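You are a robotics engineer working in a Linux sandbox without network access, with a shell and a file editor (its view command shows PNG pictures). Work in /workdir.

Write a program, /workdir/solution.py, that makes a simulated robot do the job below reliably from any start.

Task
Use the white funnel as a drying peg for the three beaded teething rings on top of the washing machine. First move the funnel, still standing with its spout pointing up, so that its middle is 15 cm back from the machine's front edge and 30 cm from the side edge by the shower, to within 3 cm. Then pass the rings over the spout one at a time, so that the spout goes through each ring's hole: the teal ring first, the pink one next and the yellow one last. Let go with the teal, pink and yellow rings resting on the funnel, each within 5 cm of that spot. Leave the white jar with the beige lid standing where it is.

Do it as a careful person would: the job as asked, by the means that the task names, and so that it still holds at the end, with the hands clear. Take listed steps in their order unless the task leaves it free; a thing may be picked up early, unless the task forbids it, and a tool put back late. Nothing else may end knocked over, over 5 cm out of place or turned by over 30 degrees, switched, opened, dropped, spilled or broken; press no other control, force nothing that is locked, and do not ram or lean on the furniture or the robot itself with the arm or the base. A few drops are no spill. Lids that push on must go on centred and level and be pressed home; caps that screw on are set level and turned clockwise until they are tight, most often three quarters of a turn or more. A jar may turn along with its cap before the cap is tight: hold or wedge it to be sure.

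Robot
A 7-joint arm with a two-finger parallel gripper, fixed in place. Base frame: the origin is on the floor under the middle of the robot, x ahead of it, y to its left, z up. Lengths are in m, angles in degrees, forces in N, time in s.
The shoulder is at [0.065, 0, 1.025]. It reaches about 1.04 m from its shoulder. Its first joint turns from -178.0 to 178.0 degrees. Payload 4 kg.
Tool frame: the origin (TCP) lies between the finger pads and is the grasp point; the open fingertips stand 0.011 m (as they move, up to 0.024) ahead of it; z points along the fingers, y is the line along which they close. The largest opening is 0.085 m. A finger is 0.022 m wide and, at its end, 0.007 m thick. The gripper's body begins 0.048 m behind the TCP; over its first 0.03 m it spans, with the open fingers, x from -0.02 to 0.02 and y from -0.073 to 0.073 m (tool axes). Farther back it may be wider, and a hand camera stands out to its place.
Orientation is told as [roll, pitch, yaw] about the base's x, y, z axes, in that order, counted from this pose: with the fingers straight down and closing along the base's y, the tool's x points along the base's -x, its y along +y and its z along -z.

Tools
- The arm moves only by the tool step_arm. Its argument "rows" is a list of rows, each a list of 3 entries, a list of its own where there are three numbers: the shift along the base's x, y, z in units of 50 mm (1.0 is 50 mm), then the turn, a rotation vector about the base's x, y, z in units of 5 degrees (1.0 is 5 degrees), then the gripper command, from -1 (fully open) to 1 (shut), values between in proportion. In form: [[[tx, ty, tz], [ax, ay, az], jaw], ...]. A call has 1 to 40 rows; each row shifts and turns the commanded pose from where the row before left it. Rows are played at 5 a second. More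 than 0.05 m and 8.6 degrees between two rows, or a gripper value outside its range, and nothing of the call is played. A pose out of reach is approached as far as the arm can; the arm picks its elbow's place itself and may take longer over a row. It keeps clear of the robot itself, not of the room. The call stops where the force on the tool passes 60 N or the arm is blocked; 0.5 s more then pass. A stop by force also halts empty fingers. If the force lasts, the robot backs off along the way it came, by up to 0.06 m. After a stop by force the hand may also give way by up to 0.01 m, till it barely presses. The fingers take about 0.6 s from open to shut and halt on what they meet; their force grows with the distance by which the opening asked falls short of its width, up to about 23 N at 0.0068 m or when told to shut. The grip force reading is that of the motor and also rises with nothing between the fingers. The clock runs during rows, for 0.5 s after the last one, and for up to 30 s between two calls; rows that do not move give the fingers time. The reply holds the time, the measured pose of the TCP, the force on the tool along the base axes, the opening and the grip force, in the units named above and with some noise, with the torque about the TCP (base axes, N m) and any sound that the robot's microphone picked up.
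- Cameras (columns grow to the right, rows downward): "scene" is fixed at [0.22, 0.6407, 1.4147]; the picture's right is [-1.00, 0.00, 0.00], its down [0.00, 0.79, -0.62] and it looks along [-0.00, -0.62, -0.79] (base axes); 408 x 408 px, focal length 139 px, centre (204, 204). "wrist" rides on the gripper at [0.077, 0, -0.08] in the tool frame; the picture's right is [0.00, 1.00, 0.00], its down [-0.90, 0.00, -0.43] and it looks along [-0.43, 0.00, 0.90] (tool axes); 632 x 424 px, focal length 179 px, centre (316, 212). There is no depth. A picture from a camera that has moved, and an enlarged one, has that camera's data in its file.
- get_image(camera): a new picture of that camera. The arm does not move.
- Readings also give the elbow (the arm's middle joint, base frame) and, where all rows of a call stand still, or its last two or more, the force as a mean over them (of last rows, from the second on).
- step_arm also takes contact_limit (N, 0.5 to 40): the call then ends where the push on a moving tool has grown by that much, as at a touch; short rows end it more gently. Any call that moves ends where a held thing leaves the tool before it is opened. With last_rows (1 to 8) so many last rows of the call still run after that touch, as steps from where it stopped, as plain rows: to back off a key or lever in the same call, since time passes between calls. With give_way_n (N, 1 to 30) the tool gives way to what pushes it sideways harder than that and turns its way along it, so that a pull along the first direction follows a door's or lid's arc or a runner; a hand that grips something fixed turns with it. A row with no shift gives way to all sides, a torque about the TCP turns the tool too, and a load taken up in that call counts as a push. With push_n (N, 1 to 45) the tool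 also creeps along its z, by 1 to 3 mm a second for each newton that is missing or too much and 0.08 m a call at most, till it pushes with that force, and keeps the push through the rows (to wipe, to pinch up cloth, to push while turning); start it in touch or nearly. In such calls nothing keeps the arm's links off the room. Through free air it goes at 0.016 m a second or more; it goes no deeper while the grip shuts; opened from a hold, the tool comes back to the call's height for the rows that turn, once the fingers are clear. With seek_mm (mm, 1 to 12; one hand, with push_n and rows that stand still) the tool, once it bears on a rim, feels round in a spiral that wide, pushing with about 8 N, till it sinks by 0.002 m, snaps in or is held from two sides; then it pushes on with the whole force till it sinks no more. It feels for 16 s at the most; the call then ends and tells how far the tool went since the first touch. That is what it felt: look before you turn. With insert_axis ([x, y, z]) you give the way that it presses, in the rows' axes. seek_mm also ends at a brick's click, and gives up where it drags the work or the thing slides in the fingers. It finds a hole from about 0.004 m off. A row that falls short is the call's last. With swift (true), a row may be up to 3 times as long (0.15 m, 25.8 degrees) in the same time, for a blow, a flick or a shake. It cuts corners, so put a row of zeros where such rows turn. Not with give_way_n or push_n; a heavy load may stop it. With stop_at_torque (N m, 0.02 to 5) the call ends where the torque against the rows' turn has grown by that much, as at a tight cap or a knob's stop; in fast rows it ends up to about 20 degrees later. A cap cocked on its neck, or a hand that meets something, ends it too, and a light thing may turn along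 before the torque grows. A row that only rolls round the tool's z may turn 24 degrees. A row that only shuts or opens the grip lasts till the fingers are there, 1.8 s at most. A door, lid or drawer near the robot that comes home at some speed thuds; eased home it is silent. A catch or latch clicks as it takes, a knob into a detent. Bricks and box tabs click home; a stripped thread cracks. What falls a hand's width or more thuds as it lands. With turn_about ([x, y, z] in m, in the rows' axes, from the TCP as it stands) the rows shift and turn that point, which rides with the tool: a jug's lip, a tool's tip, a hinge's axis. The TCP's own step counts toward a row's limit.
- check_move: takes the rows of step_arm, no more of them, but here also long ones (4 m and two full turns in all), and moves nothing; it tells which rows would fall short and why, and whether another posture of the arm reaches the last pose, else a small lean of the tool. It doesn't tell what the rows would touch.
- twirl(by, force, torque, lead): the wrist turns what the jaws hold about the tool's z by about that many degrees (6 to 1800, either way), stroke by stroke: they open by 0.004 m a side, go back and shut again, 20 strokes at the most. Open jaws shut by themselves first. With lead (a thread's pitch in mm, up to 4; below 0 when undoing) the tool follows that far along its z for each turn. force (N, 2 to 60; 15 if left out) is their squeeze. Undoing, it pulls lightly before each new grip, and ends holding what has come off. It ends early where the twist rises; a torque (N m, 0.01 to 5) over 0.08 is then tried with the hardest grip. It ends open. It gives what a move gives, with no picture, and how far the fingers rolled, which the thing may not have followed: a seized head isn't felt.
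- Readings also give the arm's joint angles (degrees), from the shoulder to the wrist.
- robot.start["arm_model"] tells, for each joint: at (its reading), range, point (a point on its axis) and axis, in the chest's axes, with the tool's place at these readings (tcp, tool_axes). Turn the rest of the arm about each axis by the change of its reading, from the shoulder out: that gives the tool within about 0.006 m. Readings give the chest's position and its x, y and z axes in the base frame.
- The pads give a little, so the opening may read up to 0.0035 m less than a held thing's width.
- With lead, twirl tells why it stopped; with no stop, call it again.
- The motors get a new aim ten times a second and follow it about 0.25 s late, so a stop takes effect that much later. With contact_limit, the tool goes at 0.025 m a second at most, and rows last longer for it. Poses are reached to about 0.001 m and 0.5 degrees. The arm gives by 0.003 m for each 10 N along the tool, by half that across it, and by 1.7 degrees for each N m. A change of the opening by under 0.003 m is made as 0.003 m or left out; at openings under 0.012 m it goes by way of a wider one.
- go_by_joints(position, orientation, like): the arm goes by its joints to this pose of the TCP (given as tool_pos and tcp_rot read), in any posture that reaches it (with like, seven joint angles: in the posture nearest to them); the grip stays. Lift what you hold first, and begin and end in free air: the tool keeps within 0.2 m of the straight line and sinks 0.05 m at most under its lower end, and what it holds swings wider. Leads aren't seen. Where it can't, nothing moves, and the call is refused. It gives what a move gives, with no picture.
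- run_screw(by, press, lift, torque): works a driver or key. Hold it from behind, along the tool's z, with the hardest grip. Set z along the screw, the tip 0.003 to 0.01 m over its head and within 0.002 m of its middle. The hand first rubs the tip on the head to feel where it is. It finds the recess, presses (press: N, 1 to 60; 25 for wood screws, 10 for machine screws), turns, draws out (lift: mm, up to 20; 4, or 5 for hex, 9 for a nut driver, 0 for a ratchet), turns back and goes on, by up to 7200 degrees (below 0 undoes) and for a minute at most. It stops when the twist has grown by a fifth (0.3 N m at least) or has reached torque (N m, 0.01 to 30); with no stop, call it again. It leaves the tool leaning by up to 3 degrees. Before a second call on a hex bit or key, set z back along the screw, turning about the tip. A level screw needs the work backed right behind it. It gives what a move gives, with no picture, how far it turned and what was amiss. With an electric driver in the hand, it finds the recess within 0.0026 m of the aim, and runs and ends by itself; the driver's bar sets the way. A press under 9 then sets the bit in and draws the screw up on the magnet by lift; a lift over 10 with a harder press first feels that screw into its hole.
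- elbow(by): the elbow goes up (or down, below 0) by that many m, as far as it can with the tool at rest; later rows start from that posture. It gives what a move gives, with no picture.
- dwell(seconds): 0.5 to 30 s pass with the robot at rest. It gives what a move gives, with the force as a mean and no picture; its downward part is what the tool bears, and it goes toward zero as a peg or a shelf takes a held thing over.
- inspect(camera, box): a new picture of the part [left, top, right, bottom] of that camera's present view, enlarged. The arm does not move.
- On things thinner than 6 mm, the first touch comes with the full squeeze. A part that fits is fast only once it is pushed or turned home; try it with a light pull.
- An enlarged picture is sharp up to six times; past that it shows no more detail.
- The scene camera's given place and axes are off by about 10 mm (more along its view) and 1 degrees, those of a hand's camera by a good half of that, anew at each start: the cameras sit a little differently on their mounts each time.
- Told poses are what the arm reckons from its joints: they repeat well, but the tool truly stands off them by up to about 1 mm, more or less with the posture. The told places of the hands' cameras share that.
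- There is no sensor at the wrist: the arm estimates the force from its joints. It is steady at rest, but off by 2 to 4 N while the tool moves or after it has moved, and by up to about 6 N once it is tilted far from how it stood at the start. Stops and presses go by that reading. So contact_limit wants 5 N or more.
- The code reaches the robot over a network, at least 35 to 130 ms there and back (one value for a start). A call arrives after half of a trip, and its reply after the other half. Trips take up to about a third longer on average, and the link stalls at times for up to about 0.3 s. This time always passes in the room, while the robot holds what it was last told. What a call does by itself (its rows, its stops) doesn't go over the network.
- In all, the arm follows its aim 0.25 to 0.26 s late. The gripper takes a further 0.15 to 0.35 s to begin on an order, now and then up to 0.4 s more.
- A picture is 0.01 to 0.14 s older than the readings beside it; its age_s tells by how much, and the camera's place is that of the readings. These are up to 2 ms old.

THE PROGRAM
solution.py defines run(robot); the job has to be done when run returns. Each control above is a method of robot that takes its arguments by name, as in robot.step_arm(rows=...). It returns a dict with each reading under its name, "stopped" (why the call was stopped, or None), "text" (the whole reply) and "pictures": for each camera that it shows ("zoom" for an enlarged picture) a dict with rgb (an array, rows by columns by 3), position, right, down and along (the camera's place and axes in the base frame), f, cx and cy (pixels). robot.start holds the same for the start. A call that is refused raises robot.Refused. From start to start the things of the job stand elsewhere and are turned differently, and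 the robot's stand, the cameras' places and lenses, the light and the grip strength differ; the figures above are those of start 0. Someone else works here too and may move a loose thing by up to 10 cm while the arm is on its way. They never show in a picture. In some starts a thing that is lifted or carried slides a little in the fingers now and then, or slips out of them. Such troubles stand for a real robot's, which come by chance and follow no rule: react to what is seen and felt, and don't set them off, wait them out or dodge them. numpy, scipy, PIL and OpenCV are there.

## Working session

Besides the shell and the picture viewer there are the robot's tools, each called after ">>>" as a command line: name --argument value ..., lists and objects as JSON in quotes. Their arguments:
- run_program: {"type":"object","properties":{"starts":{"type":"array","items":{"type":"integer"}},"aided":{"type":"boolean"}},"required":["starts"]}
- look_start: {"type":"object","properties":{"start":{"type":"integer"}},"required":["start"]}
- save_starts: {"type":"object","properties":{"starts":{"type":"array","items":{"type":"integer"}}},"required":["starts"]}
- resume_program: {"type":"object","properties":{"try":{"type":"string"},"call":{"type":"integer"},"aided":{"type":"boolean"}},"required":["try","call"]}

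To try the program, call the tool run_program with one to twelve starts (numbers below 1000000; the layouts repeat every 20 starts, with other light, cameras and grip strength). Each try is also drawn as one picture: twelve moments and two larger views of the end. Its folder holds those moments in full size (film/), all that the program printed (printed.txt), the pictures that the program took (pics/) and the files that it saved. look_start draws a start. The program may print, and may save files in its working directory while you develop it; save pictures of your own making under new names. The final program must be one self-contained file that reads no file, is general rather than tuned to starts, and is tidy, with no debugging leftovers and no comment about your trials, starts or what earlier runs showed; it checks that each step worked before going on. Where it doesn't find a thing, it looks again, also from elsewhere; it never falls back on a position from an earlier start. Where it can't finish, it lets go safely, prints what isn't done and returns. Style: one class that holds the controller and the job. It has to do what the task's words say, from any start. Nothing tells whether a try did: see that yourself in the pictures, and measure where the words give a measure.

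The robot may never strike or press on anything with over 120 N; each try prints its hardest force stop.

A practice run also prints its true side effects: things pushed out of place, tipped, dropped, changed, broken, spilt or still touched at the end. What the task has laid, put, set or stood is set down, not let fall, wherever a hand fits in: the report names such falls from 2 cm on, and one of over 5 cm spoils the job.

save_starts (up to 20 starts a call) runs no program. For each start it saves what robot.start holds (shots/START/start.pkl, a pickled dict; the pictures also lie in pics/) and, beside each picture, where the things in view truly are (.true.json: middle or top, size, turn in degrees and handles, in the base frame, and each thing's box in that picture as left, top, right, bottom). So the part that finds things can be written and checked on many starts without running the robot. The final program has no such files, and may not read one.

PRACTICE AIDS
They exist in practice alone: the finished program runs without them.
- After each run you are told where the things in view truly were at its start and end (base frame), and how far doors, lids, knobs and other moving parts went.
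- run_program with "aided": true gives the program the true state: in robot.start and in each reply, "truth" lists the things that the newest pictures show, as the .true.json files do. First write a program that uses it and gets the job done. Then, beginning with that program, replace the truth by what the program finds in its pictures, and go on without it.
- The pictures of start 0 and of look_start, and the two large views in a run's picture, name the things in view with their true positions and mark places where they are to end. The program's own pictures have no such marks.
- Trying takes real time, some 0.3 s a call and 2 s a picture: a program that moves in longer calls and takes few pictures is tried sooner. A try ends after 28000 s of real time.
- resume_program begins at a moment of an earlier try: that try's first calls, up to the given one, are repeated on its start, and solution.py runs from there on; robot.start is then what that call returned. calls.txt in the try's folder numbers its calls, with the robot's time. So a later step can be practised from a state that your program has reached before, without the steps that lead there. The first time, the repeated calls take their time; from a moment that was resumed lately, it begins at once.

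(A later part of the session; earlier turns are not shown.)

```bash
cd /workdir && cat part2.py
```

```text
# ---------------------------------------------------------------- the job

class RingPegJob:
    """Drives the arm and does the job. A step that cannot go on raises RuntimeError."""

    def __init__(self, robot):
        self.robot = robot
        self.lens = robot.start["pictures"]["wrist"]
        self.mount = np.zeros(6)
        self.opening = FULL_OPENING
        self.read(robot.start)
        self.front = None       # middle of the top's front edge
        self.back = None        # heading from the machine's front to its back
        self.funnel = None      # tip of the spout
        self.jar = None
        self.loose = {}         # colour: centre of each ring that is not on the funnel
        self.stack = []         # colours on the funnel, lowest first
        self.held = None        # "funnel" or a ring's colour

    # ------------------------------------------------------------ motion

    def read(self, reply):
        """Takes over a reply's readings. The heading is counted past half a turn as the last joint is."""
        self.position = np.array(reply["tool_pos"], float)
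        self.axes = Rotation.from_euler("xyz", reply["tcp_rot"], degrees=True).as_matrix() * [-1, 1, -1]
        roughly = bearing(self.position - SHOULDER) + reply["joint angles"][6]
        self.heading = roughly + wrapped(bearing(self.axes[:, 1]) + 90 - roughly)
        self.tilt = np.degrees(np.arctan2(self.axes[2, 0], -self.axes[2, 2]))
        self.width = reply["width"]
        self.stopped = reply.get("stopped") or ""

    def holding(self):
        """Whether the fingers still feel the thing that they took."""
        if self.held == "funnel":
            return 0.005 < self.width < 0.022
        return self.held is not None and self.width > 0.03

    def play(self, steps, **options):
        """Plays (shift, rotation vector) steps at the present opening; False if they were cut short."""
        jaw = 1 - 2 * self.opening / FULL_OPENING
        rows = [[(shift / ROW_SHIFT).tolist(), (turn / ROW_TURN).tolist(), jaw] for shift, turn in steps]
        for first in range(0, len(rows), MOST_ROWS):
            self.read(self.robot.step_arm(rows=rows[first:first + MOST_ROWS], **options))
            if self.stopped:
                return False
        return True

    def glide(self, position, heading, tilt, speed, **options):
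        """Eases along a straight line to a pose; False if it was stopped or fell short."""
        shift = position - self.position
        turn = np.array([heading - self.heading, tilt - self.tilt])
        roll = Rotation.from_matrix(self.axes @ attitude(self.heading, self.tilt).T).as_rotvec()
        swing = np.linalg.norm(turn) + np.degrees(np.linalg.norm(roll))
        count = int(np.ceil(max(np.linalg.norm(shift) / speed / ROW_TIME, swing / 5, 1)))
        done = np.r_[(1 - np.cos(np.linspace(0, np.pi, count + 1))) / 2, 1]
        poses = [Rotation.from_rotvec(roll * (1 - part))
                 * Rotation.from_matrix(attitude(*([self.heading, self.tilt] + part * turn))) for part in done]
        steps = [(shift * part, (after * before.inv()).as_rotvec(degrees=True))
                 for part, before, after in zip(np.diff(done), poses, poses[1:])]
        return self.play(steps, **options) and np.linalg.norm(position - self.position) < 0.005

    def move(self, position, heading=None, tilt=TILT, speed=0.15, **options):
        """Glides to a pose; True on arrival.

        It goes on after a stop for a slip if the thing is still held, and after the arm's own guard has halted it.
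        """
        heading = self.heading if heading is None else heading
        for _ in range(4):
            if self.glide(position, heading, tilt, speed, **options):
                return True
            if "robot's body" in self.stopped:
                speed /= 2
            elif not (self.held and "left the tool" in self.stopped
                      and self.set_opening(self.opening) and self.holding()):
                break
        return False

    def settle_at(self, position, heading):
        """Moves slowly to a pose nearby and corrects what the arm falls short by."""
        for _ in range(3):
            if not self.move(position, heading, speed=0.06):
                return False
            if np.linalg.norm(position - self.position) < 0.0008:
                break
        return True

    def lower_to(self, position, heading):
        """Goes down gently; False at a touch, which counts once it has been felt twice."""
        return any(self.move(position, heading, speed=0.035, contact_limit=TOUCH) for _ in range(2))

    def pause(self):
        return self.play([(np.zeros(3), np.zeros(3))] * 3)

    def set_opening(self, opening):
        """Drives the fingers and waits until they are at rest; False if they do not come to rest."""
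        self.opening = opening
        for _ in range(10):
            before = self.width
            if self.pause() and abs(self.width - before) < 0.001:
                return True
        return False

    def let_go(self):
        """Lets the hand come to rest, then opens it."""
        self.pause()
        self.set_opening(SPOUT_OPENING if self.held == "funnel" else FULL_OPENING)
        self.held = None

    def rise(self):
        """Straight up until the hand is over everything on the top."""
        return self.position[2] > TRAVEL_Z - 0.005 or self.move(at_height(self.position, TRAVEL_Z), tilt=self.tilt)

    def swing(self, position, heading, tilt):
        """Goes to a pose by the joints, if the arm can, and ends with the elbow up and the shoulder untwisted."""
        axes = attitude(heading, tilt)
        azimuth = bearing(position - WRIST_BEHIND_TCP * axes[:, 2] - SHOULDER)
        orientation = Rotation.from_matrix(axes * [-1, 1, -1]).as_euler("xyz", degrees=True)
        with contextlib.suppress(self.robot.Refused):
            self.read(self.robot.go_by_joints(position=position.tolist(), orientation=orientation.tolist(),
                                              like=[azimuth, 10, 0, 95, 0, 70, wrapped(heading - azimuth)]))

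    def travel(self, position, heading, tilt=TILT):
        """Takes the empty hand up, and then open over the things to a pose at or above the travel height.

        Coming down from a lookout, the upper arm passes the vertical, where a straight line may twist the shoulder.
        """
        if not self.rise():
            return False
        if self.position[2] > TRAVEL_Z + 0.1 > position[2]:
            self.swing(position + 0.02 * UP, heading, tilt)
        self.opening = FULL_OPENING
        return self.move(position, heading, tilt)

    def go_to_lookout(self, right, back):
        """Takes the hand high over the top; by the joints if its posture does not let it follow a straight line."""
        place = self.on_top(right, back, LOOKOUT_Z)
        if np.linalg.norm(place - self.position) > 0.01 and not self.travel(place, self.back) and not self.stopped:
            self.swing(place, self.back, TILT)

    # ------------------------------------------------------------ planning

    def on_top(self, right, back, z):
        """The point so far right of the front edge's middle and so far back from it."""
        return at_height(self.front + right * level(self.back - 90) + back * level(self.back), z)

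    def top_coordinates(self, points):
        return (points - self.front) @ level(self.back - 90), (points - self.front) @ level(self.back)

    def inside_edges(self, points):
        """How far points lie inside the free part of the top."""
        right, back = self.top_coordinates(points)
        return np.minimum(TOP_WIDTH / 2 - np.abs(right), np.minimum(back, CABINET_FROM_FRONT - back))

    def spot(self):
        """Where the funnel belongs; the shower is on the right of the machine."""
        return self.on_top(TOP_WIDTH / 2 - SPOT_FROM_SIDE, SPOT_FROM_FRONT, SPOUT_Z)

    def posts(self, ignore=()):
        """The things on the top as upright cylinders."""
        posts = [(centre, RING_RADIUS, 2 * centre[2] - TOP_Z)
                 for colour, centre in self.loose.items() if colour not in ignore]
        if self.jar is not None:
            posts.append((self.jar, JAR_RADIUS, LID_Z))
        if self.funnel is not None and "funnel" not in ignore:
            radii = np.linspace(FUNNEL_RADIUS, SPOUT_RADIUS, 6)
            tops = np.r_[TOP_Z + np.arange(1, 6) * CONE_HEIGHT / 5, SPOUT_Z]
            posts += [(self.funnel, radius, top) for radius, top in zip(radii, tops)]
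            if self.stack:
                posts.append((self.funnel, RING_RADIUS, seat_z(len(self.stack) - 0.5)))
        return posts

    def room(self, positions, heading, opening, ignore):
        """The least gap that the hand has to things, cabinet and shower screen at each position."""
        balls = hand_balls(opening)
        centres = positions[..., None, :] + balls[:, :3] @ attitude(heading, TILT).T
        right, back = self.top_coordinates(centres)
        gaps = [CABINET_FROM_FRONT - back, TOP_WIDTH / 2 + SCREEN_FROM_SIDE - right]
        gaps += [off_post(centres, post) for post in self.posts(ignore)]
        return (np.min(gaps, 0) - balls[:, 3]).min(-1)

    def best_heading(self, positions, opening, ignore, liked=None, normal=UP):
        """The heading that suits the arm, leaves the hand room at all positions and is near the liked one.

        A leaning ring, given by its normal, is best gripped across its level diameter.
        """
        positions = np.atleast_2d(positions)
        outward = bearing(positions.mean(0) - SHOULDER)
        liked = outward if liked is None else liked

        def merit(heading):
            axes = attitude(heading, TILT)
            reach = np.linalg.norm(positions - WRIST_BEHIND_TCP * axes[:, 2] - SHOULDER, axis=1)
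            ease = min(reach.min() - WRIST_REACH[0], WRIST_REACH[1] - reach.max(), 0.015)
            room = self.room(positions, heading, opening, ignore).min()
            return (2 * min(room, 0.008) + min(room, 0.025) + ease
                    - 0.05 * abs(normal @ axes[:, 1]) - 1e-4 * abs(heading - liked))

        return max(outward + np.arange(-112.0, 113, 4), key=merit)

    def gap_to_things(self, points, radius, ignore, above=TOP_Z):
        """The gap that a disc, carried at a height, has to the things at each of the points."""
        gaps = [apart(points, place) - size - radius for place, size, top in self.posts(ignore) if top > above]
        return np.min(gaps + [np.ones(points.shape[:-1])], 0)

    def funnel_target(self):
        """The spot, shifted a little if something stands very close to it, and the gap there."""
        places = plane_grid(self.spot(), self.back, 0.016, 0.016, 0.002).reshape(-1, 3)
        places = places[apart(places, self.spot()) <= 0.0161]
        gaps = self.gap_to_things(places, FUNNEL_RADIUS, ["funnel"])
        best = np.argmax(2 * np.minimum(gaps, 0.008) - apart(places, self.spot()))
        return places[best], gaps[best]

    def funnel_route(self, target):
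        """The lowest lift and a corner point with which the funnel gets to the target untouched."""
        corners = plane_grid(self.on_top(0, 0.16, SPOUT_Z), self.back, 0.24, 0.10, 0.02).reshape(-1, 3)
        corners = np.vstack([(self.funnel + target) / 2, corners])
        ways = np.concatenate([np.linspace(self.funnel, corners, 20), np.linspace(corners, target, 20)])
        length = apart(corners, self.funnel) + apart(corners, target)
        for lift in (0.008, RING_HEIGHT + 0.012, LID_Z - TOP_Z + 0.015):
            gaps = self.gap_to_things(ways, FUNNEL_RADIUS, ["funnel"], TOP_Z + lift - 0.005)
            clear = gaps.min(0) >= min(0.012, gaps[0, 0] - 0.001, gaps[-1, 0] - 0.001)
            if clear.any():
                break
        return lift, corners[np.argmin(length + ~clear)]

    def free_place(self, colour):
        """A place with room for a ring, near the hand, well inside the edges and off the funnel's spot."""
        places = plane_grid(self.on_top(0, 0.17, RING_Z), self.back, 0.21, 0.07, 0.01).reshape(-1, 3)
        gaps = np.minimum(self.gap_to_things(places, RING_RADIUS, [colour]),
                          apart(places, self.spot()) - FUNNEL_RADIUS - RING_RADIUS)
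        return places[np.argmax(np.minimum(gaps, 0.04) - 0.1 * apart(places, self.position))]

    # ------------------------------------------------------------ seeing

    def look(self):
        return make_view(self.robot.get_image(camera="wrist")["pictures"]["wrist"], self.mount)

    def enlarge(self, middle, half_height):
        """An enlarged view of the part of the wrist picture round a pixel."""
        size = np.array(self.lens["rgb"].shape[1::-1])
        half = size * min(0.5, max(half_height / size[1], 1 / 12))
        middle = np.clip(middle, half, size - half)
        box = np.round(np.r_[middle - half, middle + half]).astype(int).tolist()
        return make_view(self.robot.inspect(camera="wrist", box=box)["pictures"]["zoom"], self.mount)

    def look_at(self, point, radius):
        """An enlarged view of everything within a radius of a point."""
        position, axes = on_mount(self.position + self.axes @ CAMERA_PLACE, CAMERA_AXES @ self.axes.T, self.mount)
        camera = {"position": position, "axes": axes, "f": self.lens["f"],
                  "centre": np.array([self.lens["cx"], self.lens["cy"]])}
        depth = max((point - position) @ axes[2], 0.02)
        return self.enlarge(project(camera, point), self.lens["f"] * radius / depth)

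    def top_grid(self, z, step):
        return plane_grid(self.on_top(0, 0.165, z), self.back, 0.35, 0.215, step)

    def find_machine(self):
        """Looks round from near the shoulder for a top of the machine's size with rings on it."""
        first = make_view(self.lens, self.mount)
        grid = plane_grid(at_height(SHOULDER, RING_Z), 0, 0.9, 0.9, 0.004)
        ring, clear = max((spot_ring(first, colour, grid, 0.004) for colour in ORDER), key=lambda seen: seen[1])
        outward = bearing((ring if clear > 0.6 else self.position) - SHOULDER)
        for azimuth in outward + np.array([0, -30, 30, -60, 60]):
            self.move(at_height(SHOULDER + 0.3 * level(azimuth), TOP_Z + 0.35), azimuth)
            view = self.look()
            rings = [centre for centre, clear in (spot_ring(view, colour, grid, 0.004) for colour in ORDER)
                     if clear > 0.6]
            if rings:
                near = at_height(np.mean(rings, 0), TOP_Z)
                headings = bearing(near - SHOULDER) + np.arange(-60, 61, 2.0)
                self.front, self.back, clear = find_top(view, near, headings, 0.4, 0.005)
                if clear > 0.35 and min(self.inside_edges(np.array(rings))) > -0.02:
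                    return
        raise RuntimeError("the washing machine's top was not found")

    def calibrate(self):
        """Finds how the wrist camera sits on its mount, with the white top behind the gripper."""
        height, width = self.lens["rgb"].shape[:2]
< truncated lines 281-344 >
...DER[len(self.stack):][:1]}:
            raise RuntimeError("not seen on the top: " + ", ".join(sorted(missing)))

    def hover_over_funnel(self, heading):
        """Brings the camera straight over the spout and measures it; returns that view, or None."""
        for _ in range(3):
            camera = attitude(heading, TILT) @ CAMERA_PLACE
            self.travel(at_height(self.funnel - camera, TRAVEL_Z + 0.01), heading)
            view = self.look_at(at_height(self.funnel, TOP_Z), 0.10)
            tip = spot_spout(view, self.funnel, 0.04)
            if tip is None:
                return None
            moved, self.funnel = apart(tip, self.funnel), tip
            if moved < 0.012:
                return view
        return None

    def see_spout(self, reach):
        """Measures the spout's tip again; False if it is not within reach of where it was."""
        tip = spot_spout(self.look_at(self.funnel, 0.04), self.funnel, reach)
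        if tip is not None:
            self.funnel = tip
        return tip is not None

    def see_top_ring(self):
        """Whether the uppermost ring still lies where the funnel was."""
        seat = at_height(self.funnel, seat_z(len(self.stack) - 1))
        grid = plane_grid(seat, 0, 0.07, 0.07, 0.001)
        centre, clear = spot_ring(self.look_at(seat, 0.06), self.stack[-1], grid, 0.001)
        return clear > 0.25 and apart(centre, seat) < 0.015

    def funnel_is_there(self):
        """A check from close by, where rings behind the spout's tip make it hard to see."""
        return self.see_top_ring() if self.stack else self.see_spout(0.008)

    # ------------------------------------------------------------ the funnel

    def spout_grip(self, tip, heading):
        """The TCP for pads on the spout, above any rings."""
        z = max(SPOUT_Z - 0.015, seat_z(len(self.stack) - 0.5) + finger_depth(0.012) + 0.003)
        return at_height(tip - 0.006 * level(heading), z)

    def move_funnel(self):
        """Takes the funnel by its spout and carries it, just off the top, to its spot."""
        way = np.linspace(self.spout_grip(self.funnel, self.back), self.spout_grip(self.spot(), self.back), 6)
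        heading = self.best_heading(way, SPOUT_OPENING, ["funnel"])
        if self.hover_over_funnel(heading) is None:
            return
        self.note_things(self.look())
        target, gap = self.funnel_target()
        if gap < 0.002:
            return
        self.opening = SPOUT_OPENING
        above = at_height(self.spout_grip(self.funnel, heading), SPOUT_Z + 0.04)
        if not (self.settle_at(above, heading) and self.funnel_is_there()
                and self.lower_to(self.spout_grip(self.funnel, heading), heading)
                and self.funnel_is_there()):
            return
        self.held = "funnel"
        self.set_opening(0.0)
        lift, corner = self.funnel_route(target)
        for point in (self.funnel, corner, target):
            if not (self.holding() and self.move(self.spout_grip(point, heading) + lift * UP, heading, speed=0.06)):
                break
        self.set_funnel_down()

    def set_funnel_down(self):
        """Lowers the funnel, if it is still in the fingers, onto the top and lets go."""
        if self.holding():
            tip = self.position + 0.006 * level(self.heading)
            self.lower_to(self.spout_grip(tip, self.heading), self.heading)
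        self.let_go()

    # ------------------------------------------------------------ the rings

    def ring_grip(self, centre, heading):
        """The TCP for pads that span a ring at its widest, just clear of what it lies on."""
        return centre + (finger_depth(2 * RING_RADIUS) - RING_HEIGHT / 2 + 0.002) * UP - 0.003 * level(heading)

    def see_loose_ring(self, colour, radius):
        """Measures a loose ring where it was last seen; returns its normal, or None if it is not there."""
        ring = fit_ring(self.look_at(self.loose[colour], radius), colour, self.loose[colour])
        if ring is None:
            return None
        flat = ring["normal"][2] > np.cos(np.radians(10)) and ring["centre"][2] < RING_Z + 0.008
        self.loose[colour] = at_height(ring["centre"], RING_Z) if flat else ring["centre"] - 0.002 * UP
        return UP if flat else ring["normal"]

    def see_held_ring(self, most_lean):
        """The centre of the ring in the fingers, or None unless it is seen there and is level enough."""
        expected = self.position - self.ring_grip(np.zeros(3), self.heading)
        ring = fit_ring(self.look_at(expected, 0.06), self.held, expected, self.axes[:, 1], self.width / 0.066)
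        if ring is None or np.linalg.norm(ring["centre"] - expected) > 0.02:
            return None
        return ring["centre"] if ring["normal"][2] > np.cos(np.radians(most_lean)) else None

    def tip_over(self, view, colour):
        """Nudges a ring flat, to the side with more room, if the view from above shows it on its edge; True if so."""
        grid = plane_grid(at_height(self.loose[colour], TOP_Z + RING_RADIUS), 0, 0.07, 0.07, 0.001)
        beads = spot_beads(view, colour, grid, 0.001)
        if beads is None:
            return False
        spread, ways = np.linalg.eigh(np.cov(beads[:, :2].T))
        if np.sqrt(spread[0]) > 0.01:
            return False
        centre, sides = beads.mean(0), np.outer([1, -1], np.r_[ways[:, 0], 0])
        lying = centre + RING_RADIUS * sides
        side = sides[np.argmax(np.minimum(self.gap_to_things(lying, RING_RADIUS, [colour]),
                                          3 * (self.inside_edges(lying) - RING_RADIUS)))]
        start, end = way = centre + np.outer([-0.03, 0.012], side) + (0.01 + finger_depth(0.0)) * UP
        heading = self.best_heading(way, 0.0, [colour])
        if self.room(way, heading, 0.0, [colour]).min() < 0:
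            return False
        self.set_opening(0.0)
        if (self.move(at_height(start, TRAVEL_Z), heading) and self.move(start + 0.04 * UP, heading, speed=0.1)
                and self.lower_to(start, heading)):
            self.move(end, heading, speed=0.035, contact_limit=TOUCH)
        return True

    def pick_ring(self, colour):
        """Grips a ring across its outside and lifts it; True if it came up with the hand."""
        heading = self.best_heading(self.ring_grip(self.loose[colour], self.back), FULL_OPENING, [colour])
        self.travel(at_height(self.loose[colour] - 0.02 * level(heading), TRAVEL_Z), heading)
        view = self.look()
        self.note_things(view)
        if self.tip_over(view, colour):
            return False
        normal = self.see_loose_ring(colour, 0.07)
        if normal is None:
            return False
        centre = self.loose[colour]
        heading = self.best_heading(self.ring_grip(centre, heading), FULL_OPENING, [colour], normal=normal)
        grip = self.ring_grip(centre, heading)
        if self.room(grip, heading, FULL_OPENING, [colour]) < -0.005:
            raise RuntimeError(f"the hand has no room at the {colour} ring")
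        if not (self.move(at_height(grip, TRAVEL_Z), heading) and self.move(grip + 0.03 * UP, heading, speed=0.1)):
            return False
        if self.see_loose_ring(colour, 0.055) is None or apart(self.loose[colour], centre) > 0.008:
            return False
        grip = self.ring_grip(self.loose[colour], heading)
        if not (self.settle_at(grip + 0.018 * UP, heading) and self.lower_to(grip, heading)):
            return False
        self.held = colour
        self.opening = RING_OPENING
        self.pause()
        self.opening = 0.0
        self.move(grip + 0.004 * UP, heading)       # the fingertips swing down as they close
        if self.set_opening(0.0) and self.holding():
            self.move(grip + (RING_HEIGHT + 0.018) * UP, heading, speed=0.05)
            if self.holding():
                return True
        self.let_go()
        return False

    def carry_ring(self, place, heading):
        """Takes the held ring over a place, no higher than the things on the way demand."""
        headings = np.linspace(self.heading, heading, 16)
        for z in np.arange(self.position[2], max(self.position[2], TRAVEL_Z) + 0.01, 0.015):
            way = np.linspace(at_height(self.position, z), at_height(place, z), 16)
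            rooms = [self.room(point, turn, self.width, [self.held]) for point, turn in zip(way, headings)]
            gaps = np.minimum(rooms, self.gap_to_things(way, RING_RADIUS, [self.held], z - 0.028))
            if gaps.min() >= min(0.008, gaps[0] - 0.001):
                break
        return ((z == self.position[2] or self.move(way[0], speed=0.1))
                and self.move(way[-1], heading, speed=0.1))

    def bring_to_spout(self):
        """Carries the held ring to the funnel and up, until the camera looks past it down the spout.

        It comes from the left and stays low for long, so that it would not fall off the top if it slipped.
        """
        grip = self.ring_grip(at_height(self.funnel, seat_z(len(self.stack))), self.back)
        heading = self.best_heading(grip, FULL_OPENING, ["funnel", self.held], liked=self.back - 100)
        beside = self.funnel - (FUNNEL_RADIUS + RING_RADIUS + 0.02) * level(heading)
        short_of = self.ring_grip(self.funnel + 0.028 * UP - (RING_RADIUS + 0.015) * level(heading), heading)
        if apart(self.position, self.funnel) > RING_RADIUS and not self.carry_ring(beside, heading):
            return False
        return self.move(at_height(self.position, short_of[2])) and self.move(short_of, heading, speed=0.1)

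    def thread_ring(self):
        """Passes the held ring over the spout and lowers it to its seat; False if it cannot go on."""
        if not (self.bring_to_spout() and self.see_spout(0.012)):
            return False
        if self.stack and not self.see_top_ring():
            self.stack.pop()
            return False
        heading = self.heading
        for _ in range(8):
            centre = self.see_held_ring(most_lean=35)
            if centre is None:
                return False
            centred = self.position + at_height(self.funnel - centre, 0)
            if centre[2] < SPOUT_Z - 0.006 and apart(centre, self.funnel) < 0.012:
                self.lower_to(centred + (seat_z(len(self.stack)) + 0.008 - centre[2]) * UP, heading)
                return True
            if centre[2] < SPOUT_Z + 0.018:
                self.move(self.position + (SPOUT_Z + 0.028 - centre[2]) * UP, heading, speed=0.06)
            elif apart(centre, self.funnel) > 0.002:
                self.move(centred, heading, speed=0.08)
            else:
                self.lower_to(centred + (SPOUT_Z - 0.012 - centre[2]) * UP, heading)
        return False

    def lay_ring_down(self):
        """Takes the ring, if it is still in the fingers, down to a free place on the top and lets go."""
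        if self.holding() and (self.position[2] > SPOUT_Z or apart(self.position, self.funnel) < RING_RADIUS):
            self.rise()
            self.note_funnel(self.look_at(self.funnel - 0.1 * UP, 0.18))
        for _ in range(3):
            place = self.free_place(self.held)
            heading = self.best_heading(self.ring_grip(place, self.back), FULL_OPENING, [self.held], self.heading)
            grip = self.ring_grip(place, heading) + 0.004 * UP
            if not self.holding() or (self.carry_ring(grip, heading) and self.move(grip + 0.03 * UP, speed=0.1)):
                break
        if self.holding():
            self.lower_to(at_height(self.position, grip[2]), self.heading)
        self.let_go()

    def ring_is_seated(self, colour):
        """Looks down the spout: True if the ring lies round it, below its tip."""
        view = self.hover_over_funnel(self.heading)
        if view is None:
            self.survey({"funnel"})
            view = self.hover_over_funnel(self.back)
        ring = view and fit_ring(view, colour, at_height(self.funnel, seat_z(len(self.stack))))
        return bool(ring) and apart(ring["centre"], self.funnel) < 0.015 and ring["centre"][2] < SPOUT_Z - 0.01

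    def place_ring(self, colour):
        """One try at getting a ring onto the funnel. A ring that sits badly in the fingers is laid down again."""
        if not self.pick_ring(colour):
            return
        threaded = self.see_held_ring(most_lean=20) is not None and self.thread_ring()
        if self.holding() and not threaded:
            self.lay_ring_down()
            return
        self.let_go()
        if ORDER[len(self.stack)] == colour and self.ring_is_seated(colour):
            self.stack.append(colour)
            del self.loose[colour]

    def clear_spot(self):
        """Lays aside the ring that is in the way of the funnel."""
        in_the_way = [colour for colour, centre in self.loose.items()
                      if apart(centre, self.spot()) < FUNNEL_RADIUS + RING_RADIUS + 0.01]
        if not in_the_way:
            raise RuntimeError("the jar stands too close to the funnel's spot")
        if self.pick_ring(in_the_way[0]):
            self.lay_ring_down()

    # ------------------------------------------------------------ the whole job

    def undone(self):
        """What is still to do, as far as the pictures have shown."""
        placed = self.funnel is not None and apart(self.funnel, self.spot()) <= SPOT_TOLERANCE
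        return ([] if placed else ["funnel"]) + list(ORDER[len(self.stack):])

    def work(self):
        """Looks at the top and takes the next step that it calls for, until none is left."""
        self.find_machine()
        self.calibrate()
        self.measure_top()
        for _ in range(MOST_STEPS):
            self.survey({"funnel", *ORDER} - set(self.stack) | ({"jar"} if self.jar is None else set()))
            undone = self.undone()
            if not undone:
                return
            if undone[0] != "funnel":
                self.place_ring(undone[0])
            elif self.funnel_target()[1] < 0.002:
                self.clear_spot()
            else:
                self.move_funnel()
        raise RuntimeError("too many tries came to nothing")

    def withdraw(self):
        """Puts down whatever is in the fingers and takes the hand up out of the way."""
        if self.held == "funnel":
            self.set_funnel_down()
        elif self.held:
            self.lay_ring_down()
        self.rise()

    def run(self):
        try:
            self.work()
        except (RuntimeError, self.robot.Refused) as trouble:
            print(f"Stopped: {trouble}. Not in place: {', '.join(self.undone()) or 'unknown'}.")
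            with contextlib.suppress(self.robot.Refused):
                self.withdraw()
        else:
            print(f"Done: the funnel is {1000 * apart(self.funnel, self.spot()):.0f} mm from its spot "
                  f"and bears the rings in the order {', '.join(self.stack)}.")


def run(robot):
    RingPegJob(robot).run()
```

```bash
cd /workdir && sed -n 275,350p part2.py
```

```text
                    return
        raise RuntimeError("the washing machine's top was not found")

    def calibrate(self):
        """Finds how the wrist camera sits on its mount, with the white top behind the gripper."""
        height, width = self.lens["rgb"].shape[:2]
        for right in (0.0, -0.07, 0.07):
            self.travel(self.on_top(right, 0.19, TRAVEL_Z + 0.02), self.back, 50.0)
            self.mount = np.zeros(6)
            self.mount, share = fit_mount(self.enlarge(np.array([width / 2, height * 0.75]), height / 4))
            if share > 0.75:
                return
        raise RuntimeError("the wrist camera could not be calibrated")

    def measure_top(self):
        for back in (0.0, 0.05, -0.04):
            self.go_to_lookout(0, back)
            front, heading, clear = find_top(self.look(), self.front, self.back + np.arange(-4, 4.1, 0.5), 0.04, 0.002)
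            if clear > 0.4:
                self.front, self.back = front, heading
                return
        raise RuntimeError("the edges of the machine's top are not clear")

    def note_things(self, view):
        """Takes note of the jar and the loose rings that a view shows; returns their names."""
        seen = set()
        lid, clear = spot_lid(view, self.top_grid(LID_Z, 0.002), 0.002)
        if clear > 0.6:
            if clear > 0.85 or self.jar is None or apart(lid, self.jar) > 0.025:
                self.jar = lid
            seen.add("jar")
        grid = self.top_grid(RING_Z, 0.002)
        for colour in set(ORDER) - {self.held, *self.stack}:
            centre, clear = spot_ring(view, colour, grid, 0.002)
            if clear > 0.4:
                self.loose[colour] = centre
                seen.add(colour)
        return seen

    def note_beads(self, view, colours):
        """Takes note of rings that show only as a patch, as one on its edge does; returns their names."""
        grid = plane_grid(self.on_top(0, CABINET_FROM_FRONT / 2, RING_Z), self.back,
                          TOP_WIDTH / 2, CABINET_FROM_FRONT / 2, 0.002)
        patches = {colour: spot_beads(view, colour, grid, 0.002) for colour in colours}
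        seen = {colour: beads.mean(0) for colour, beads in patches.items() if beads is not None}
        self.loose.update(seen)
        return set(seen)

    def note_funnel(self, view):
        """Takes note of the funnel if a view shows it standing upright; returns its name if so."""
        tip, clear = spot_funnel(view, self.top_grid(SPOUT_Z, 0.001), 0.001)
        if clear < 0.55:
            return set()
        self.funnel = tip
        return {"funnel"}

    def survey(self, wanted):
        """Looks over the whole top, and from other places too while one of the wanted things is missing."""
        missing, glimpsed = set(wanted), set()
        for right, back in ((0, 0), (0.14, 0.02), (-0.14, 0.02), (0, 0.12), (0.2, 0.1), (-0.2, 0.1)):
            self.go_to_lookout(right, back)
            closer = self.look_at(self.on_top(0, 0.15, TOP_Z), 0.27)
            missing -= self.note_funnel(closer) | self.note_things(closer)
            if missing:
                missing -= self.note_things(self.look())
            if not missing:
                return
            glimpsed |= self.note_beads(closer, missing.intersection(ORDER) - glimpsed)
        missing -= glimpsed
        if missing & {"funnel", "jar", *ORDER[len(self.stack):][:1]}:
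            raise RuntimeError("not seen on the top: " + ", ".join(sorted(missing)))

    def hover_over_funnel(self, heading):
        """Brings the camera straight over the spout and measures it; returns that view, or None."""
        for _ in range(3):
            camera = attitude(heading, TILT) @ CAMERA_PLACE
```

>>> run_program --starts '[412,413,414,415,416,417,418,419,420,421,422,423]'

```text
start 412: the program ran to its end; ended at 169 s after 129 calls; force stops 0; side effects: none; picture: runs/043_start412/film.png
truly, at the start (base frame, m): funnel middle [0.646, 0.122, 0.912], turned 134.0 degrees; washer top top [0.5, 0.292, 0.85], turned -45.0 degrees; teething ring middle [0.274, 0.423, 0.858], turned 165.0 degrees; teething ring middle [0.441, 0.396, 0.858], turned 124.0 degrees; teething ring middle [0.361, 0.279, 0.858], turned 141.0 degrees; scent bead jar middle [0.606, 0.351, 0.917], turned 48.0 degrees; jar lid middle [0.606, 0.351, 0.991], turned 48.0 degrees; washer program dial middle [0.377, 0.169, 0.783], turned to 0.0 degrees (shut 0.0, open 310.0); detergent drawer middle [0.302, 0.393, 0.764], slid to 0.0 (shut 0.0, open 0.17); toilet roll middle [0.615, 0.559, 1.027], turned -41.0 degrees; toilet roll middle [0.702, 0.482, 1.027], turned 53.0 degrees; toilet roll middle [0.713, 0.471, 1.172], turned -25.0 degrees; toilet roll middle [0.609, 0.565, 1.172], turned -72.0 degrees; toilet roll middle [0.78, 0.395, 1.027], turned 147.0 degrees; toilet roll middle [0.697, 0.479, 0.929], turned 6.0 degrees; toilet roll middle [0.618, 0.565, 0.929], turned -88.0 degrees
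truly, at the end (base frame, m): funnel middle [0.495, 0.289, 0.912], turned 133.0 degrees; teething ring middle [0.495, 0.289, 0.918], turned 86.0 degrees; teething ring middle [0.495, 0.288, 0.935], turned 3.0 degrees; teething ring middle [0.493, 0.289, 0.952], turned 68.0 degrees; scent bead jar middle [0.606, 0.351, 0.917], turned 48.0 degrees; jar lid middle [0.606, 0.351, 0.991], turned 48.0 degrees; washer program dial middle [0.377, 0.169, 0.783], turned to 0.0 degrees (shut 0.0, open 310.0); toilet roll middle [0.713, 0.471, 1.172], turned -25.0 degrees; toilet roll middle [0.609, 0.565, 1.172], turned -72.0 degrees
truly, parts that move: washer program dial turns from 0 (shut) to 310 (open) degrees: 0 at the start, 0 to 0 on the way, 0 at the end; detergent drawer slides from 0 (shut) to 170 (open) mm: 0 at the start, 0 to 0 on the way, 0 at the end; washer door turns from 0 (shut) to 125 (open) degrees: 0 at the start, 0 to 0 on the way, 0 at the end
Done: the funnel is 2 mm from its spot and bears the rings in the order teal, pink, yellow.

start 413: the program ran to its end; ended at 245 s after 175 calls; force stops 0; side effects: none; picture: runs/043_start413/film.png
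truly, at the start (base frame, m): funnel middle [0.667, 0.127, 0.912], turned -130.0 degrees; washer top top [0.535, 0.327, 0.85], turned -45.0 degrees; teething ring middle [0.312, 0.446, 0.858], turned 178.0 degrees; teething ring middle [0.51, 0.539, 0.858], turned 87.0 degrees; teething ring middle [0.411, 0.294, 0.858], turned 129.0 degrees; scent bead jar middle [0.707, 0.31, 0.917], turned 99.0 degrees; detergent drawer middle [0.337, 0.429, 0.764], slid to 0.0 (shut 0.0, open 0.17)
truly, at the end (base frame, m): funnel middle [0.535, 0.324, 0.912], turned -133.0 degrees; teething ring middle [0.535, 0.325, 0.918], turned 64.0 degrees; teething ring middle [0.534, 0.324, 0.935], turned -115.0 degrees; teething ring middle [0.535, 0.325, 0.952], turned 30.0 degrees; scent bead jar middle [0.707, 0.31, 0.917], turned 99.0 degrees; jar lid middle [0.707, 0.31, 0.991], turned 99.0 degrees; washer program dial middle [0.412, 0.205, 0.783], turned to 0.0 degrees (shut 0.0, open 310.0); toilet roll middle [0.748, 0.506, 1.172], turned -25.0 degrees; toilet roll middle [0.644, 0.6, 1.172], turned -72.0 degrees
truly, parts that move: detergent drawer slides from 0 (shut) to 170 (open) mm: 0 at the start, 0 to 0 on the way, 0 at the end; washer program dial turns from 0 (shut) to 310 (open) degrees: 0 at the start, 0 to 0 on the way, 0 at the end; washer door turns from 0 (shut) to 125 (open) degrees: 0 at the start, 0 to 0 on the way, 0 at the end
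Done: the funnel is 1 mm from its spot and bears the rings in the order teal, pink, yellow.

start 414: the program ran to its end; ended at 168 s after 127 calls; force stops 0; side effects: none; picture: runs/043_start414/film.png
truly, at the start (base frame, m): funnel middle [0.456, 0.213, 0.912], turned -45.0 degrees; washer top top [0.429, 0.292, 0.85], turned -45.0 degrees; teething ring middle [0.231, 0.381, 0.858], turned -32.0 degrees; teething ring middle [0.299, 0.49, 0.858], turned 118.0 degrees; teething ring middle [0.304, 0.318, 0.858], turned -135.0 degrees; scent bead jar middle [0.631, 0.261, 0.917], turned 93.0 degrees; toilet roll middle [0.544, 0.559, 1.027], turned -41.0 degrees; toilet roll middle [0.538, 0.565, 1.172], turned -72.0 degrees; washer program dial middle [0.306, 0.169, 0.783], turned to 0.0 degrees (shut 0.0, open 310.0); jar lid middle [0.631, 0.261, 0.991], turned 93.0 degrees; toilet roll middle [0.631, 0.482, 1.027], turned 53.0 degrees; toilet roll middle [0.548, 0.565, 0.929], turned -88.0 degrees; toilet roll middle [0.455, 0.652, 0.929], turned -135.0 degrees; toilet roll middle [0.642, 0.471, 1.172], turned -25.0 degrees; toilet roll middle [0.626, 0.479, 0.929], turned 6.0 degrees; toilet roll middle [0.709, 0.395, 1.027], turned 147.0 degrees
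truly, at the end (base frame, m): funnel middle [0.427, 0.29, 0.912], turned -44.0 degrees; teething ring middle [0.428, 0.291, 0.918], turned -178.0 degrees; teething ring middle [0.427, 0.291, 0.935], turned 7.0 degrees; teething ring middle [0.427, 0.291, 0.952], turned 127.0 degrees; scent bead jar middle [0.631, 0.261, 0.917], turned 93.0 degrees; jar lid middle [0.631, 0.261, 0.991], turned 93.0 degrees; washer program dial middle [0.306, 0.169, 0.783], turned to 0.0 degrees (shut 0.0, open 310.0); toilet roll middle [0.642, 0.471, 1.172], turned -25.0 degrees; toilet roll middle [0.538, 0.565, 1.172], turned -72.0 degrees
truly, parts that move: washer program dial turns from 0 (shut) to 310 (open) degrees: 0 at the start, 0 to 0 on the way, 0 at the end; detergent drawer slides from 0 (shut) to 170 (open) mm: 0 at the start, 0 to 0 on the way, 0 at the end
Done: the funnel is 1 mm from its spot and bears the rings in the order teal, pink, yellow.

start 415: the program ran to its end; ended at 165 s after 128 calls; force stops 0; side effects: none; picture: runs/043_start415/film.png
truly, at the start (base frame, m): funnel middle [0.505, 0.204, 0.912], turned 44.0 degrees; washer top top [0.394, 0.327, 0.85], turned -45.0 degrees; teething ring middle [0.181, 0.433, 0.858], turned -106.0 degrees; teething ring middle [0.254, 0.545, 0.858], turned -175.0 degrees; teething ring middle [0.297, 0.269, 0.858], turned 147.0 degrees; scent bead jar middle [0.508, 0.382, 0.917], turned 41.0 degrees; jar lid middle [0.508, 0.382, 0.991], turned 41.0 degrees; detergent drawer middle [0.196, 0.429, 0.764], slid to 0.0 (shut 0.0, open 0.17); washer program dial middle [0.271, 0.205, 0.783], turned to 0.0 degrees (shut 0.0, open 310.0); toilet roll middle [0.503, 0.6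, 1.172], turned -72.0 degrees; toilet roll middle [0.509, 0.594, 1.027], turned -41.0 degrees
truly, at the end (base frame, m): funnel middle [0.39, 0.323, 0.912], turned 44.0 degrees; teething ring middle [0.39, 0.323, 0.918], turned 149.0 degrees; teething ring middle [0.389, 0.323, 0.935], turned 86.0 degrees; teething ring middle [0.389, 0.322, 0.952], turned 122.0 degrees; scent bead jar middle [0.508, 0.382, 0.917], turned 41.0 degrees; jar lid middle [0.508, 0.382, 0.991], turned 41.0 degrees; washer program dial middle [0.271, 0.205, 0.783], turned to 0.0 degrees (shut 0.0, open 310.0); toilet roll middle [0.606, 0.506, 1.172], turned -25.0 degrees; toilet roll middle [0.503, 0.6, 1.172], turned -72.0 degrees
truly, parts that move: detergent drawer slides from 0 (shut) to 170 (open) mm: 0 at the start, 0 to 0 on the way, 0 at the end; washer program dial turns from 0 (shut) to 310 (open) degrees: 0 at the start, 0 to 0 on the way, 0 at the end; washer door turns from 0 (shut) to 125 (open) degrees: 0 at the start, 0 to 0 on the way, 0 at the end
Done: the funnel is 2 mm from its spot and bears the rings in the order teal, pink, yellow.

start 416: the program ran to its end; ended at 24 s after 10 calls; force stops 0; side effects: none; picture: runs/043_start416/film.png
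truly, at the start (base frame, m): funnel middle [0.518, 0.224, 0.912], turned -38.0 degrees; washer top top [0.535, 0.327, 0.85], turned -45.0 degrees; teething ring middle [0.368, 0.46, 0.858], turned 129.0 degrees; teething ring middle [0.505, 0.494, 0.858], turned -144.0 degrees; teething ring middle [0.41, 0.354, 0.858], turned -135.0 degrees; scent bead jar middle [0.721, 0.293, 0.917], turned -160.0 degrees
truly, at the end (base frame, m): funnel middle [0.518, 0.224, 0.912], turned -38.0 degrees; washer top top [0.535, 0.327, 0.85], turned -45.0 degrees; teething ring middle [0.368, 0.46, 0.858], turned 129.0 degrees; teething ring middle [0.505, 0.494, 0.858], turned -144.0 degrees; teething ring middle [0.41, 0.354, 0.858], turned -135.0 degrees; scent bead jar middle [0.721, 0.293, 0.917], turned -160.0 degrees; jar lid middle [0.721, 0.293, 0.991], turned -160.0 degrees; toilet roll middle [0.815, 0.431, 1.027], turned 147.0 degrees; toilet roll middle [0.737, 0.517, 1.027], turned 53.0 degrees; toilet roll middle [0.748, 0.506, 1.172], turned -25.0 degrees; toilet roll middle [0.814, 0.432, 0.929], turned 100.0 degrees; toilet roll middle [0.732, 0.515, 0.929], turned 6.0 degrees; toilet roll middle [0.899, 0.348, 1.027], turned -119.0 degrees; toilet roll middle [0.65, 0.594, 1.027], turned -41.0 degrees; toilet roll middle [0.644, 0.6, 1.172], turned -72.0 degrees; toilet roll middle [0.901, 0.353, 0.929], turned -166.0 degrees
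truly, parts that move: washer program dial turns from 0 (shut) to 310 (open) degrees: 0 at the start, 0 to 0 on the way, 0 at the end; detergent drawer slides from 0 (shut) to 170 (open) mm: 0 at the start, 0 to 0 on the way, 0 at the end
Stopped: the wrist camera could not be calibrated. Not in place: funnel, teal, pink, yellow.

start 417: the program ran to its end; ended at 173 s after 128 calls; force stops 0; side effects: none; picture: runs/043_start417/film.png
truly, at the start (base frame, m): funnel middle [0.58, 0.156, 0.912], turned -135.0 degrees; washer top top [0.5, 0.292, 0.85], turned -45.0 degrees; teething ring middle [0.293, 0.378, 0.858], turned 170.0 degrees; teething ring middle [0.449, 0.431, 0.858], turned 152.0 degrees; teething ring middle [0.366, 0.277, 0.858], turned -46.0 degrees; scent bead jar middle [0.706, 0.228, 0.917], turned -88.0 degrees; jar lid middle [0.706, 0.228, 0.991], turned -88.0 degrees; washer program dial middle [0.377, 0.169, 0.783], turned to 0.0 degrees (shut 0.0, open 310.0); toilet roll middle [0.609, 0.565, 1.172], turned -72.0 degrees; toilet roll middle [0.712, 0.471, 1.172], turned -25.0 degrees; toilet roll middle [0.615, 0.559, 1.027], turned -41.0 degrees; toilet roll middle [0.702, 0.482, 1.027], turned 53.0 degrees; detergent drawer middle [0.302, 0.393, 0.764], slid to 0.0 (shut 0.0, open 0.17); toilet roll middle [0.78, 0.395, 1.027], turned 147.0 degrees; toilet roll middle [0.697, 0.479, 0.929], turned 6.0 degrees
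truly, at the end (base frame, m): funnel middle [0.497, 0.289, 0.912], turned -135.0 degrees; teething ring middle [0.496, 0.291, 0.918], turned 64.0 degrees; teething ring middle [0.496, 0.29, 0.935], turned 57.0 degrees; teething ring middle [0.496, 0.29, 0.952], turned -142.0 degrees; scent bead jar middle [0.706, 0.228, 0.917], turned -88.0 degrees; jar lid middle [0.706, 0.228, 0.991], turned -88.0 degrees; washer program dial middle [0.377, 0.169, 0.783], turned to 0.0 degrees (shut 0.0, open 310.0); toilet roll middle [0.712, 0.471, 1.172], turned -25.0 degrees; toilet roll middle [0.609, 0.565, 1.172], turned -72.0 degrees
truly, parts that move: washer program dial turns from 0 (shut) to 310 (open) degrees: 0 at the start, 0 to 0 on the way, 0 at the end; detergent drawer slides from 0 (shut) to 170 (open) mm: 0 at the start, 0 to 0 on the way, 0 at the end; washer door turns from 0 (shut) to 125 (open) degrees: 0 at the start, 0 to 0 on the way, 0 at the end
Done: the funnel is 0 mm from its spot and bears the rings in the order teal, pink, yellow.

start 418: the program ran to its end; ended at 197 s after 159 calls; force stops 0; side effects: none; picture: runs/043_start418/film.png
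truly, at the start (base frame, m): funnel middle [0.474, 0.313, 0.912], turned 135.0 degrees; washer top top [0.464, 0.398, 0.85], turned -45.0 degrees; teething ring middle [0.241, 0.545, 0.858], turned -163.0 degrees; teething ring middle [0.387, 0.537, 0.858], turned 107.0 degrees; teething ring middle [0.34, 0.443, 0.858], turned -139.0 degrees; scent bead jar middle [0.718, 0.313, 0.917], turned -5.0 degrees; washer start button middle [0.528, 0.111, 0.758], slid to -0.0 (shut 0.0, open 0.003); washer temperature button middle [0.448, 0.191, 0.758], slid to -0.0 (shut 0.0, open 0.003)
truly, at the end (base frame, m): funnel middle [0.461, 0.396, 0.912], turned 127.0 degrees; teething ring middle [0.461, 0.396, 0.918], turned 81.0 degrees; teething ring middle [0.461, 0.396, 0.935], turned 5.0 degrees; teething ring middle [0.461, 0.396, 0.952], turned 125.0 degrees; scent bead jar middle [0.718, 0.313, 0.917], turned -5.0 degrees; washer program dial middle [0.342, 0.275, 0.783], turned to 0.0 degrees (shut 0.0, open 310.0); jar lid middle [0.718, 0.313, 0.991], turned -5.0 degrees; toilet roll middle [0.677, 0.577, 1.172], turned -25.0 degrees; toilet roll middle [0.573, 0.671, 1.172], turned -72.0 degrees
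truly, parts that move: washer start button slides from 0 (shut) to 3 (open) mm: -0 at the start, -0 to -0 on the way, -0 at the end; washer temperature button slides from 0 (shut) to 3 (open) mm: -0 at the start, -0 to -0 on the way, -0 at the end; washer program dial turns from 0 (shut) to 310 (open) degrees: 0 at the start, 0 to 0 on the way, 0 at the end
Done: the funnel is 0 mm from its spot and bears the rings in the order teal, pink, yellow.

start 419: the program ran to its end; ended at 197 s after 153 calls; force stops 0; side effects: none; picture: runs/043_start419/film.png
truly, at the start (base frame, m): funnel middle [0.626, 0.288, 0.912], turned -49.0 degrees; washer top top [0.535, 0.327, 0.85], turned -45.0 degrees; teething ring middle [0.311, 0.414, 0.858], turned 86.0 degrees; teething ring middle [0.423, 0.593, 0.858], turned 22.0 degrees; teething ring middle [0.405, 0.465, 0.858], turned 119.0 degrees; scent bead jar middle [0.748, 0.235, 0.917], turned 53.0 degrees; washer program dial middle [0.412, 0.205, 0.783], turned to 0.0 degrees (shut 0.0, open 310.0); detergent drawer middle [0.338, 0.429, 0.764], slid to 0.0 (shut 0.0, open 0.17); jar lid middle [0.748, 0.235, 0.991], turned 53.0 degrees; toilet roll middle [0.644, 0.6, 1.172], turned -72.0 degrees; toilet roll middle [0.651, 0.594, 1.027], turned -41.0 degrees; toilet roll middle [0.748, 0.506, 1.172], turned -25.0 degrees; toilet roll middle [0.737, 0.517, 1.027], turned 53.0 degrees; toilet roll middle [0.654, 0.6, 0.929], turned -88.0 degrees
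truly, at the end (base frame, m): funnel middle [0.532, 0.323, 0.912], turned -44.0 degrees; teething ring middle [0.53, 0.325, 0.919], turned -39.0 degrees; teething ring middle [0.532, 0.323, 0.936], turned -117.0 degrees; teething ring middle [0.53, 0.324, 0.953], turned 4.0 degrees; scent bead jar middle [0.748, 0.235, 0.917], turned 53.0 degrees; jar lid middle [0.748, 0.235, 0.991], turned 53.0 degrees; washer program dial middle [0.412, 0.205, 0.783], turned to 0.0 degrees (shut 0.0, open 310.0); toilet roll middle [0.748, 0.506, 1.172], turned -25.0 degrees; toilet roll middle [0.644, 0.6, 1.172], turned -72.0 degrees
truly, parts that move: washer program dial turns from 0 (shut) to 310 (open) degrees: 0 at the start, 0 to 0 on the way, 0 at the end; detergent drawer slides from 0 (shut) to 170 (open) mm: 0 at the start, 0 to 0 on the way, 0 at the end; washer door turns from 0 (shut) to 125 (open) degrees: 0 at the start, 0 to 0 on the way, 0 at the end
Done: the funnel is 0 mm from its spot and bears the rings in the order teal, pink, yellow.

start 420: the program ran to its end; ended at 179 s after 127 calls; force stops 0; side effects: none; picture: runs/043_start420/film.png
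truly, at the start (base frame, m): funnel middle [0.614, 0.384, 0.912], turned -44.0 degrees; washer top top [0.5, 0.363, 0.85], turned -45.0 degrees; teething ring middle [0.317, 0.477, 0.858], turned 135.0 degrees; teething ring middle [0.416, 0.607, 0.858], turned -176.0 degrees; teething ring middle [0.382, 0.327, 0.858], turned -45.0 degrees; scent bead jar middle [0.69, 0.246, 0.917], turned -112.0 degrees
truly, at the end (base frame, m): funnel middle [0.497, 0.36, 0.912], turned -44.0 degrees; teething ring middle [0.496, 0.361, 0.918], turned 2.0 degrees; teething ring middle [0.497, 0.361, 0.935], turned 24.0 degrees; teething ring middle [0.496, 0.362, 0.952], turned -148.0 degrees; scent bead jar middle [0.69, 0.246, 0.917], turned -112.0 degrees; jar lid middle [0.69, 0.246, 0.991], turned -112.0 degrees; washer program dial middle [0.377, 0.24, 0.783], turned to 0.0 degrees (shut 0.0, open 310.0); toilet roll middle [0.712, 0.542, 1.172], turned -25.0 degrees; toilet roll middle [0.609, 0.636, 1.172], turned -72.0 degrees
truly, parts that move: washer program dial turns from 0 (shut) to 310 (open) degrees: 0 at the start, 0 to 0 on the way, 0 at the end; detergent drawer slides from 0 (shut) to 170 (open) mm: 0 at the start, 0 to 0 on the way, 0 at the end; washer door turns from 0 (shut) to 125 (open) degrees: 0 at the start, 0 to 0 on the way, 0 at the end
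Done: the funnel is 1 mm from its spot and bears the rings in the order teal, pink, yellow.

start 421: the program ran to its end; ended at 187 s after 140 calls; force stops 0; side effects: none; picture: runs/043_start421/film.png
truly, at the start (base frame, m): funnel middle [0.559, 0.198, 0.912], turned 141.0 degrees; washer top top [0.535, 0.327, 0.85], turned -45.0 degrees; teething ring middle [0.309, 0.388, 0.858], turned -50.0 degrees; teething ring middle [0.406, 0.559, 0.858], turned -53.0 degrees; teething ring middle [0.434, 0.385, 0.858], turned 55.0 degrees; scent bead jar middle [0.669, 0.11, 0.917], turned -36.0 degrees; jar lid middle [0.669, 0.11, 0.991], turned -36.0 degrees; washer program dial middle [0.412, 0.205, 0.783], turned to 0.0 degrees (shut 0.0, open 310.0); washer temperature button middle [0.519, 0.12, 0.758], slid to -0.0 (shut 0.0, open 0.003)
truly, at the end (base frame, m): funnel middle [0.531, 0.325, 0.912], turned 141.0 degrees; washer top top [0.535, 0.327, 0.85], turned -45.0 degrees; teething ring middle [0.53, 0.326, 0.918], turned -115.0 degrees; teething ring middle [0.531, 0.325, 0.935], turned -173.0 degrees; teething ring middle [0.531, 0.326, 0.952], turned 7.0 degrees; scent bead jar middle [0.669, 0.11, 0.917], turned -36.0 degrees; jar lid middle [0.669, 0.11, 0.991], turned -36.0 degrees; washer program dial middle [0.412, 0.205, 0.783], turned to 0.0 degrees (shut 0.0, open 310.0); toilet roll middle [0.748, 0.506, 1.172], turned -25.0 degrees; toilet roll middle [0.644, 0.6, 1.172], turned -72.0 degrees
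truly, parts that move: washer program dial turns from 0 (shut) to 310 (open) degrees: 0 at the start, 0 to 0 on the way, 0 at the end; washer temperature button slides from 0 (shut) to 3 (open) mm: -0 at the start, -0 to -0 on the way, -0 at the end; detergent drawer slides from 0 (shut) to 170 (open) mm: 0 at the start, 0 to 0 on the way, 0 at the end; washer door turns from 0 (shut) to 125 (open) degrees: 0 at the start, 0 to 0 on the way, 0 at the end
Done: the funnel is 1 mm from its spot and bears the rings in the order teal, pink, yellow.

start 422: the program ran to its end; ended at 182 s after 132 calls; force stops 0; side effects: none; picture: runs/043_start422/film.png
truly, at the start (base frame, m): funnel middle [0.621, 0.137, 0.912], turned -142.0 degrees; washer top top [0.465, 0.327, 0.85], turned -45.0 degrees; teething ring middle [0.242, 0.423, 0.858], turned 59.0 degrees; teething ring middle [0.332, 0.543, 0.858], turned -113.0 degrees; teething ring middle [0.334, 0.371, 0.858], turned 70.0 degrees; scent bead jar middle [0.709, 0.228, 0.917], turned -50.0 degrees; washer start button middle [0.528, 0.04, 0.758], slid to -0.0 (shut 0.0, open 0.003); washer temperature button middle [0.448, 0.12, 0.758], slid to -0.0 (shut 0.0, open 0.003); jar lid middle [0.709, 0.228, 0.991], turned -50.0 degrees; washer program dial middle [0.342, 0.205, 0.783], turned to 0.0 degrees (shut 0.0, open 310.0)
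truly, at the end (base frame, m): funnel middle [0.463, 0.324, 0.912], turned -143.0 degrees; teething ring middle [0.462, 0.325, 0.919], turned -119.0 degrees; teething ring middle [0.462, 0.324, 0.936], turned 122.0 degrees; teething ring middle [0.462, 0.325, 0.953], turned -56.0 degrees; scent bead jar middle [0.709, 0.228, 0.917], turned -50.0 degrees; washer program dial middle [0.342, 0.205, 0.783], turned to 0.0 degrees (shut 0.0, open 310.0); jar lid middle [0.709, 0.228, 0.991], turned -50.0 degrees; toilet roll middle [0.677, 0.506, 1.172], turned -25.0 degrees; toilet roll middle [0.573, 0.6, 1.172], turned -72.0 degrees
truly, parts that move: washer start button slides from 0 (shut) to 3 (open) mm: -0 at the start, -0 to -0 on the way, -0 at the end; washer temperature button slides from 0 (shut) to 3 (open) mm: -0 at the start, -0 to -0 on the way, -0 at the end; washer program dial turns from 0 (shut) to 310 (open) degrees: 0 at the start, 0 to 0 on the way, 0 at the end; washer door turns from 0 (shut) to 125 (open) degrees: 0 at the start, 0 to 0 on the way, 0 at the end; detergent drawer slides from 0 (shut) to 170 (open) mm: 0 at the start, 0 to 0 on the way, 0 at the end
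Done: the funnel is 1 mm from its spot and bears the rings in the order teal, pink, yellow.

start 423: the program ran to its end; ended at 185 s after 133 calls; force stops 0; side effects: none; picture: runs/043_start423/film.png
truly, at the start (base frame, m): funnel middle [0.508, 0.291, 0.912], turned -126.0 degrees; washer top top [0.5, 0.363, 0.85], turned -45.0 degrees; teething ring middle [0.292, 0.496, 0.858], turned -176.0 degrees; teething ring middle [0.472, 0.559, 0.858], turned -29.0 degrees; teething ring middle [0.39, 0.433, 0.858], turned -25.0 degrees; scent bead jar middle [0.684, 0.325, 0.917], turned 9.0 degrees; detergent drawer middle [0.302, 0.464, 0.764], slid to 0.0 (shut 0.0, open 0.17)
truly, at the end (base frame, m): funnel middle [0.5, 0.362, 0.912], turned -128.0 degrees; washer top top [0.5, 0.363, 0.85], turned -45.0 degrees; teething ring middle [0.5, 0.364, 0.918], turned 43.0 degrees; teething ring middle [0.499, 0.362, 0.936], turned -178.0 degrees; teething ring middle [0.499, 0.362, 0.953], turned -117.0 degrees; scent bead jar middle [0.684, 0.325, 0.917], turned 9.0 degrees; jar lid middle [0.684, 0.325, 0.991], turned 9.0 degrees; washer program dial middle [0.377, 0.24, 0.783], turned to 0.0 degrees (shut 0.0, open 310.0); toilet roll middle [0.712, 0.542, 1.172], turned -25.0 degrees; toilet roll middle [0.609, 0.636, 1.172], turned -72.0 degrees
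truly, parts that move: detergent drawer slides from 0 (shut) to 170 (open) mm: 0 at the start, 0 to 0 on the way, 0 at the end; washer program dial turns from 0 (shut) to 310 (open) degrees: 0 at the start, 0 to 0 on the way, 0 at the end; washer door turns from 0 (shut) to 125 (open) degrees: 0 at the start, 0 to 0 on the way, 0 at the end
Done: the funnel is 2 mm from its spot and bears the rings in the order teal, pink, yellow.
```

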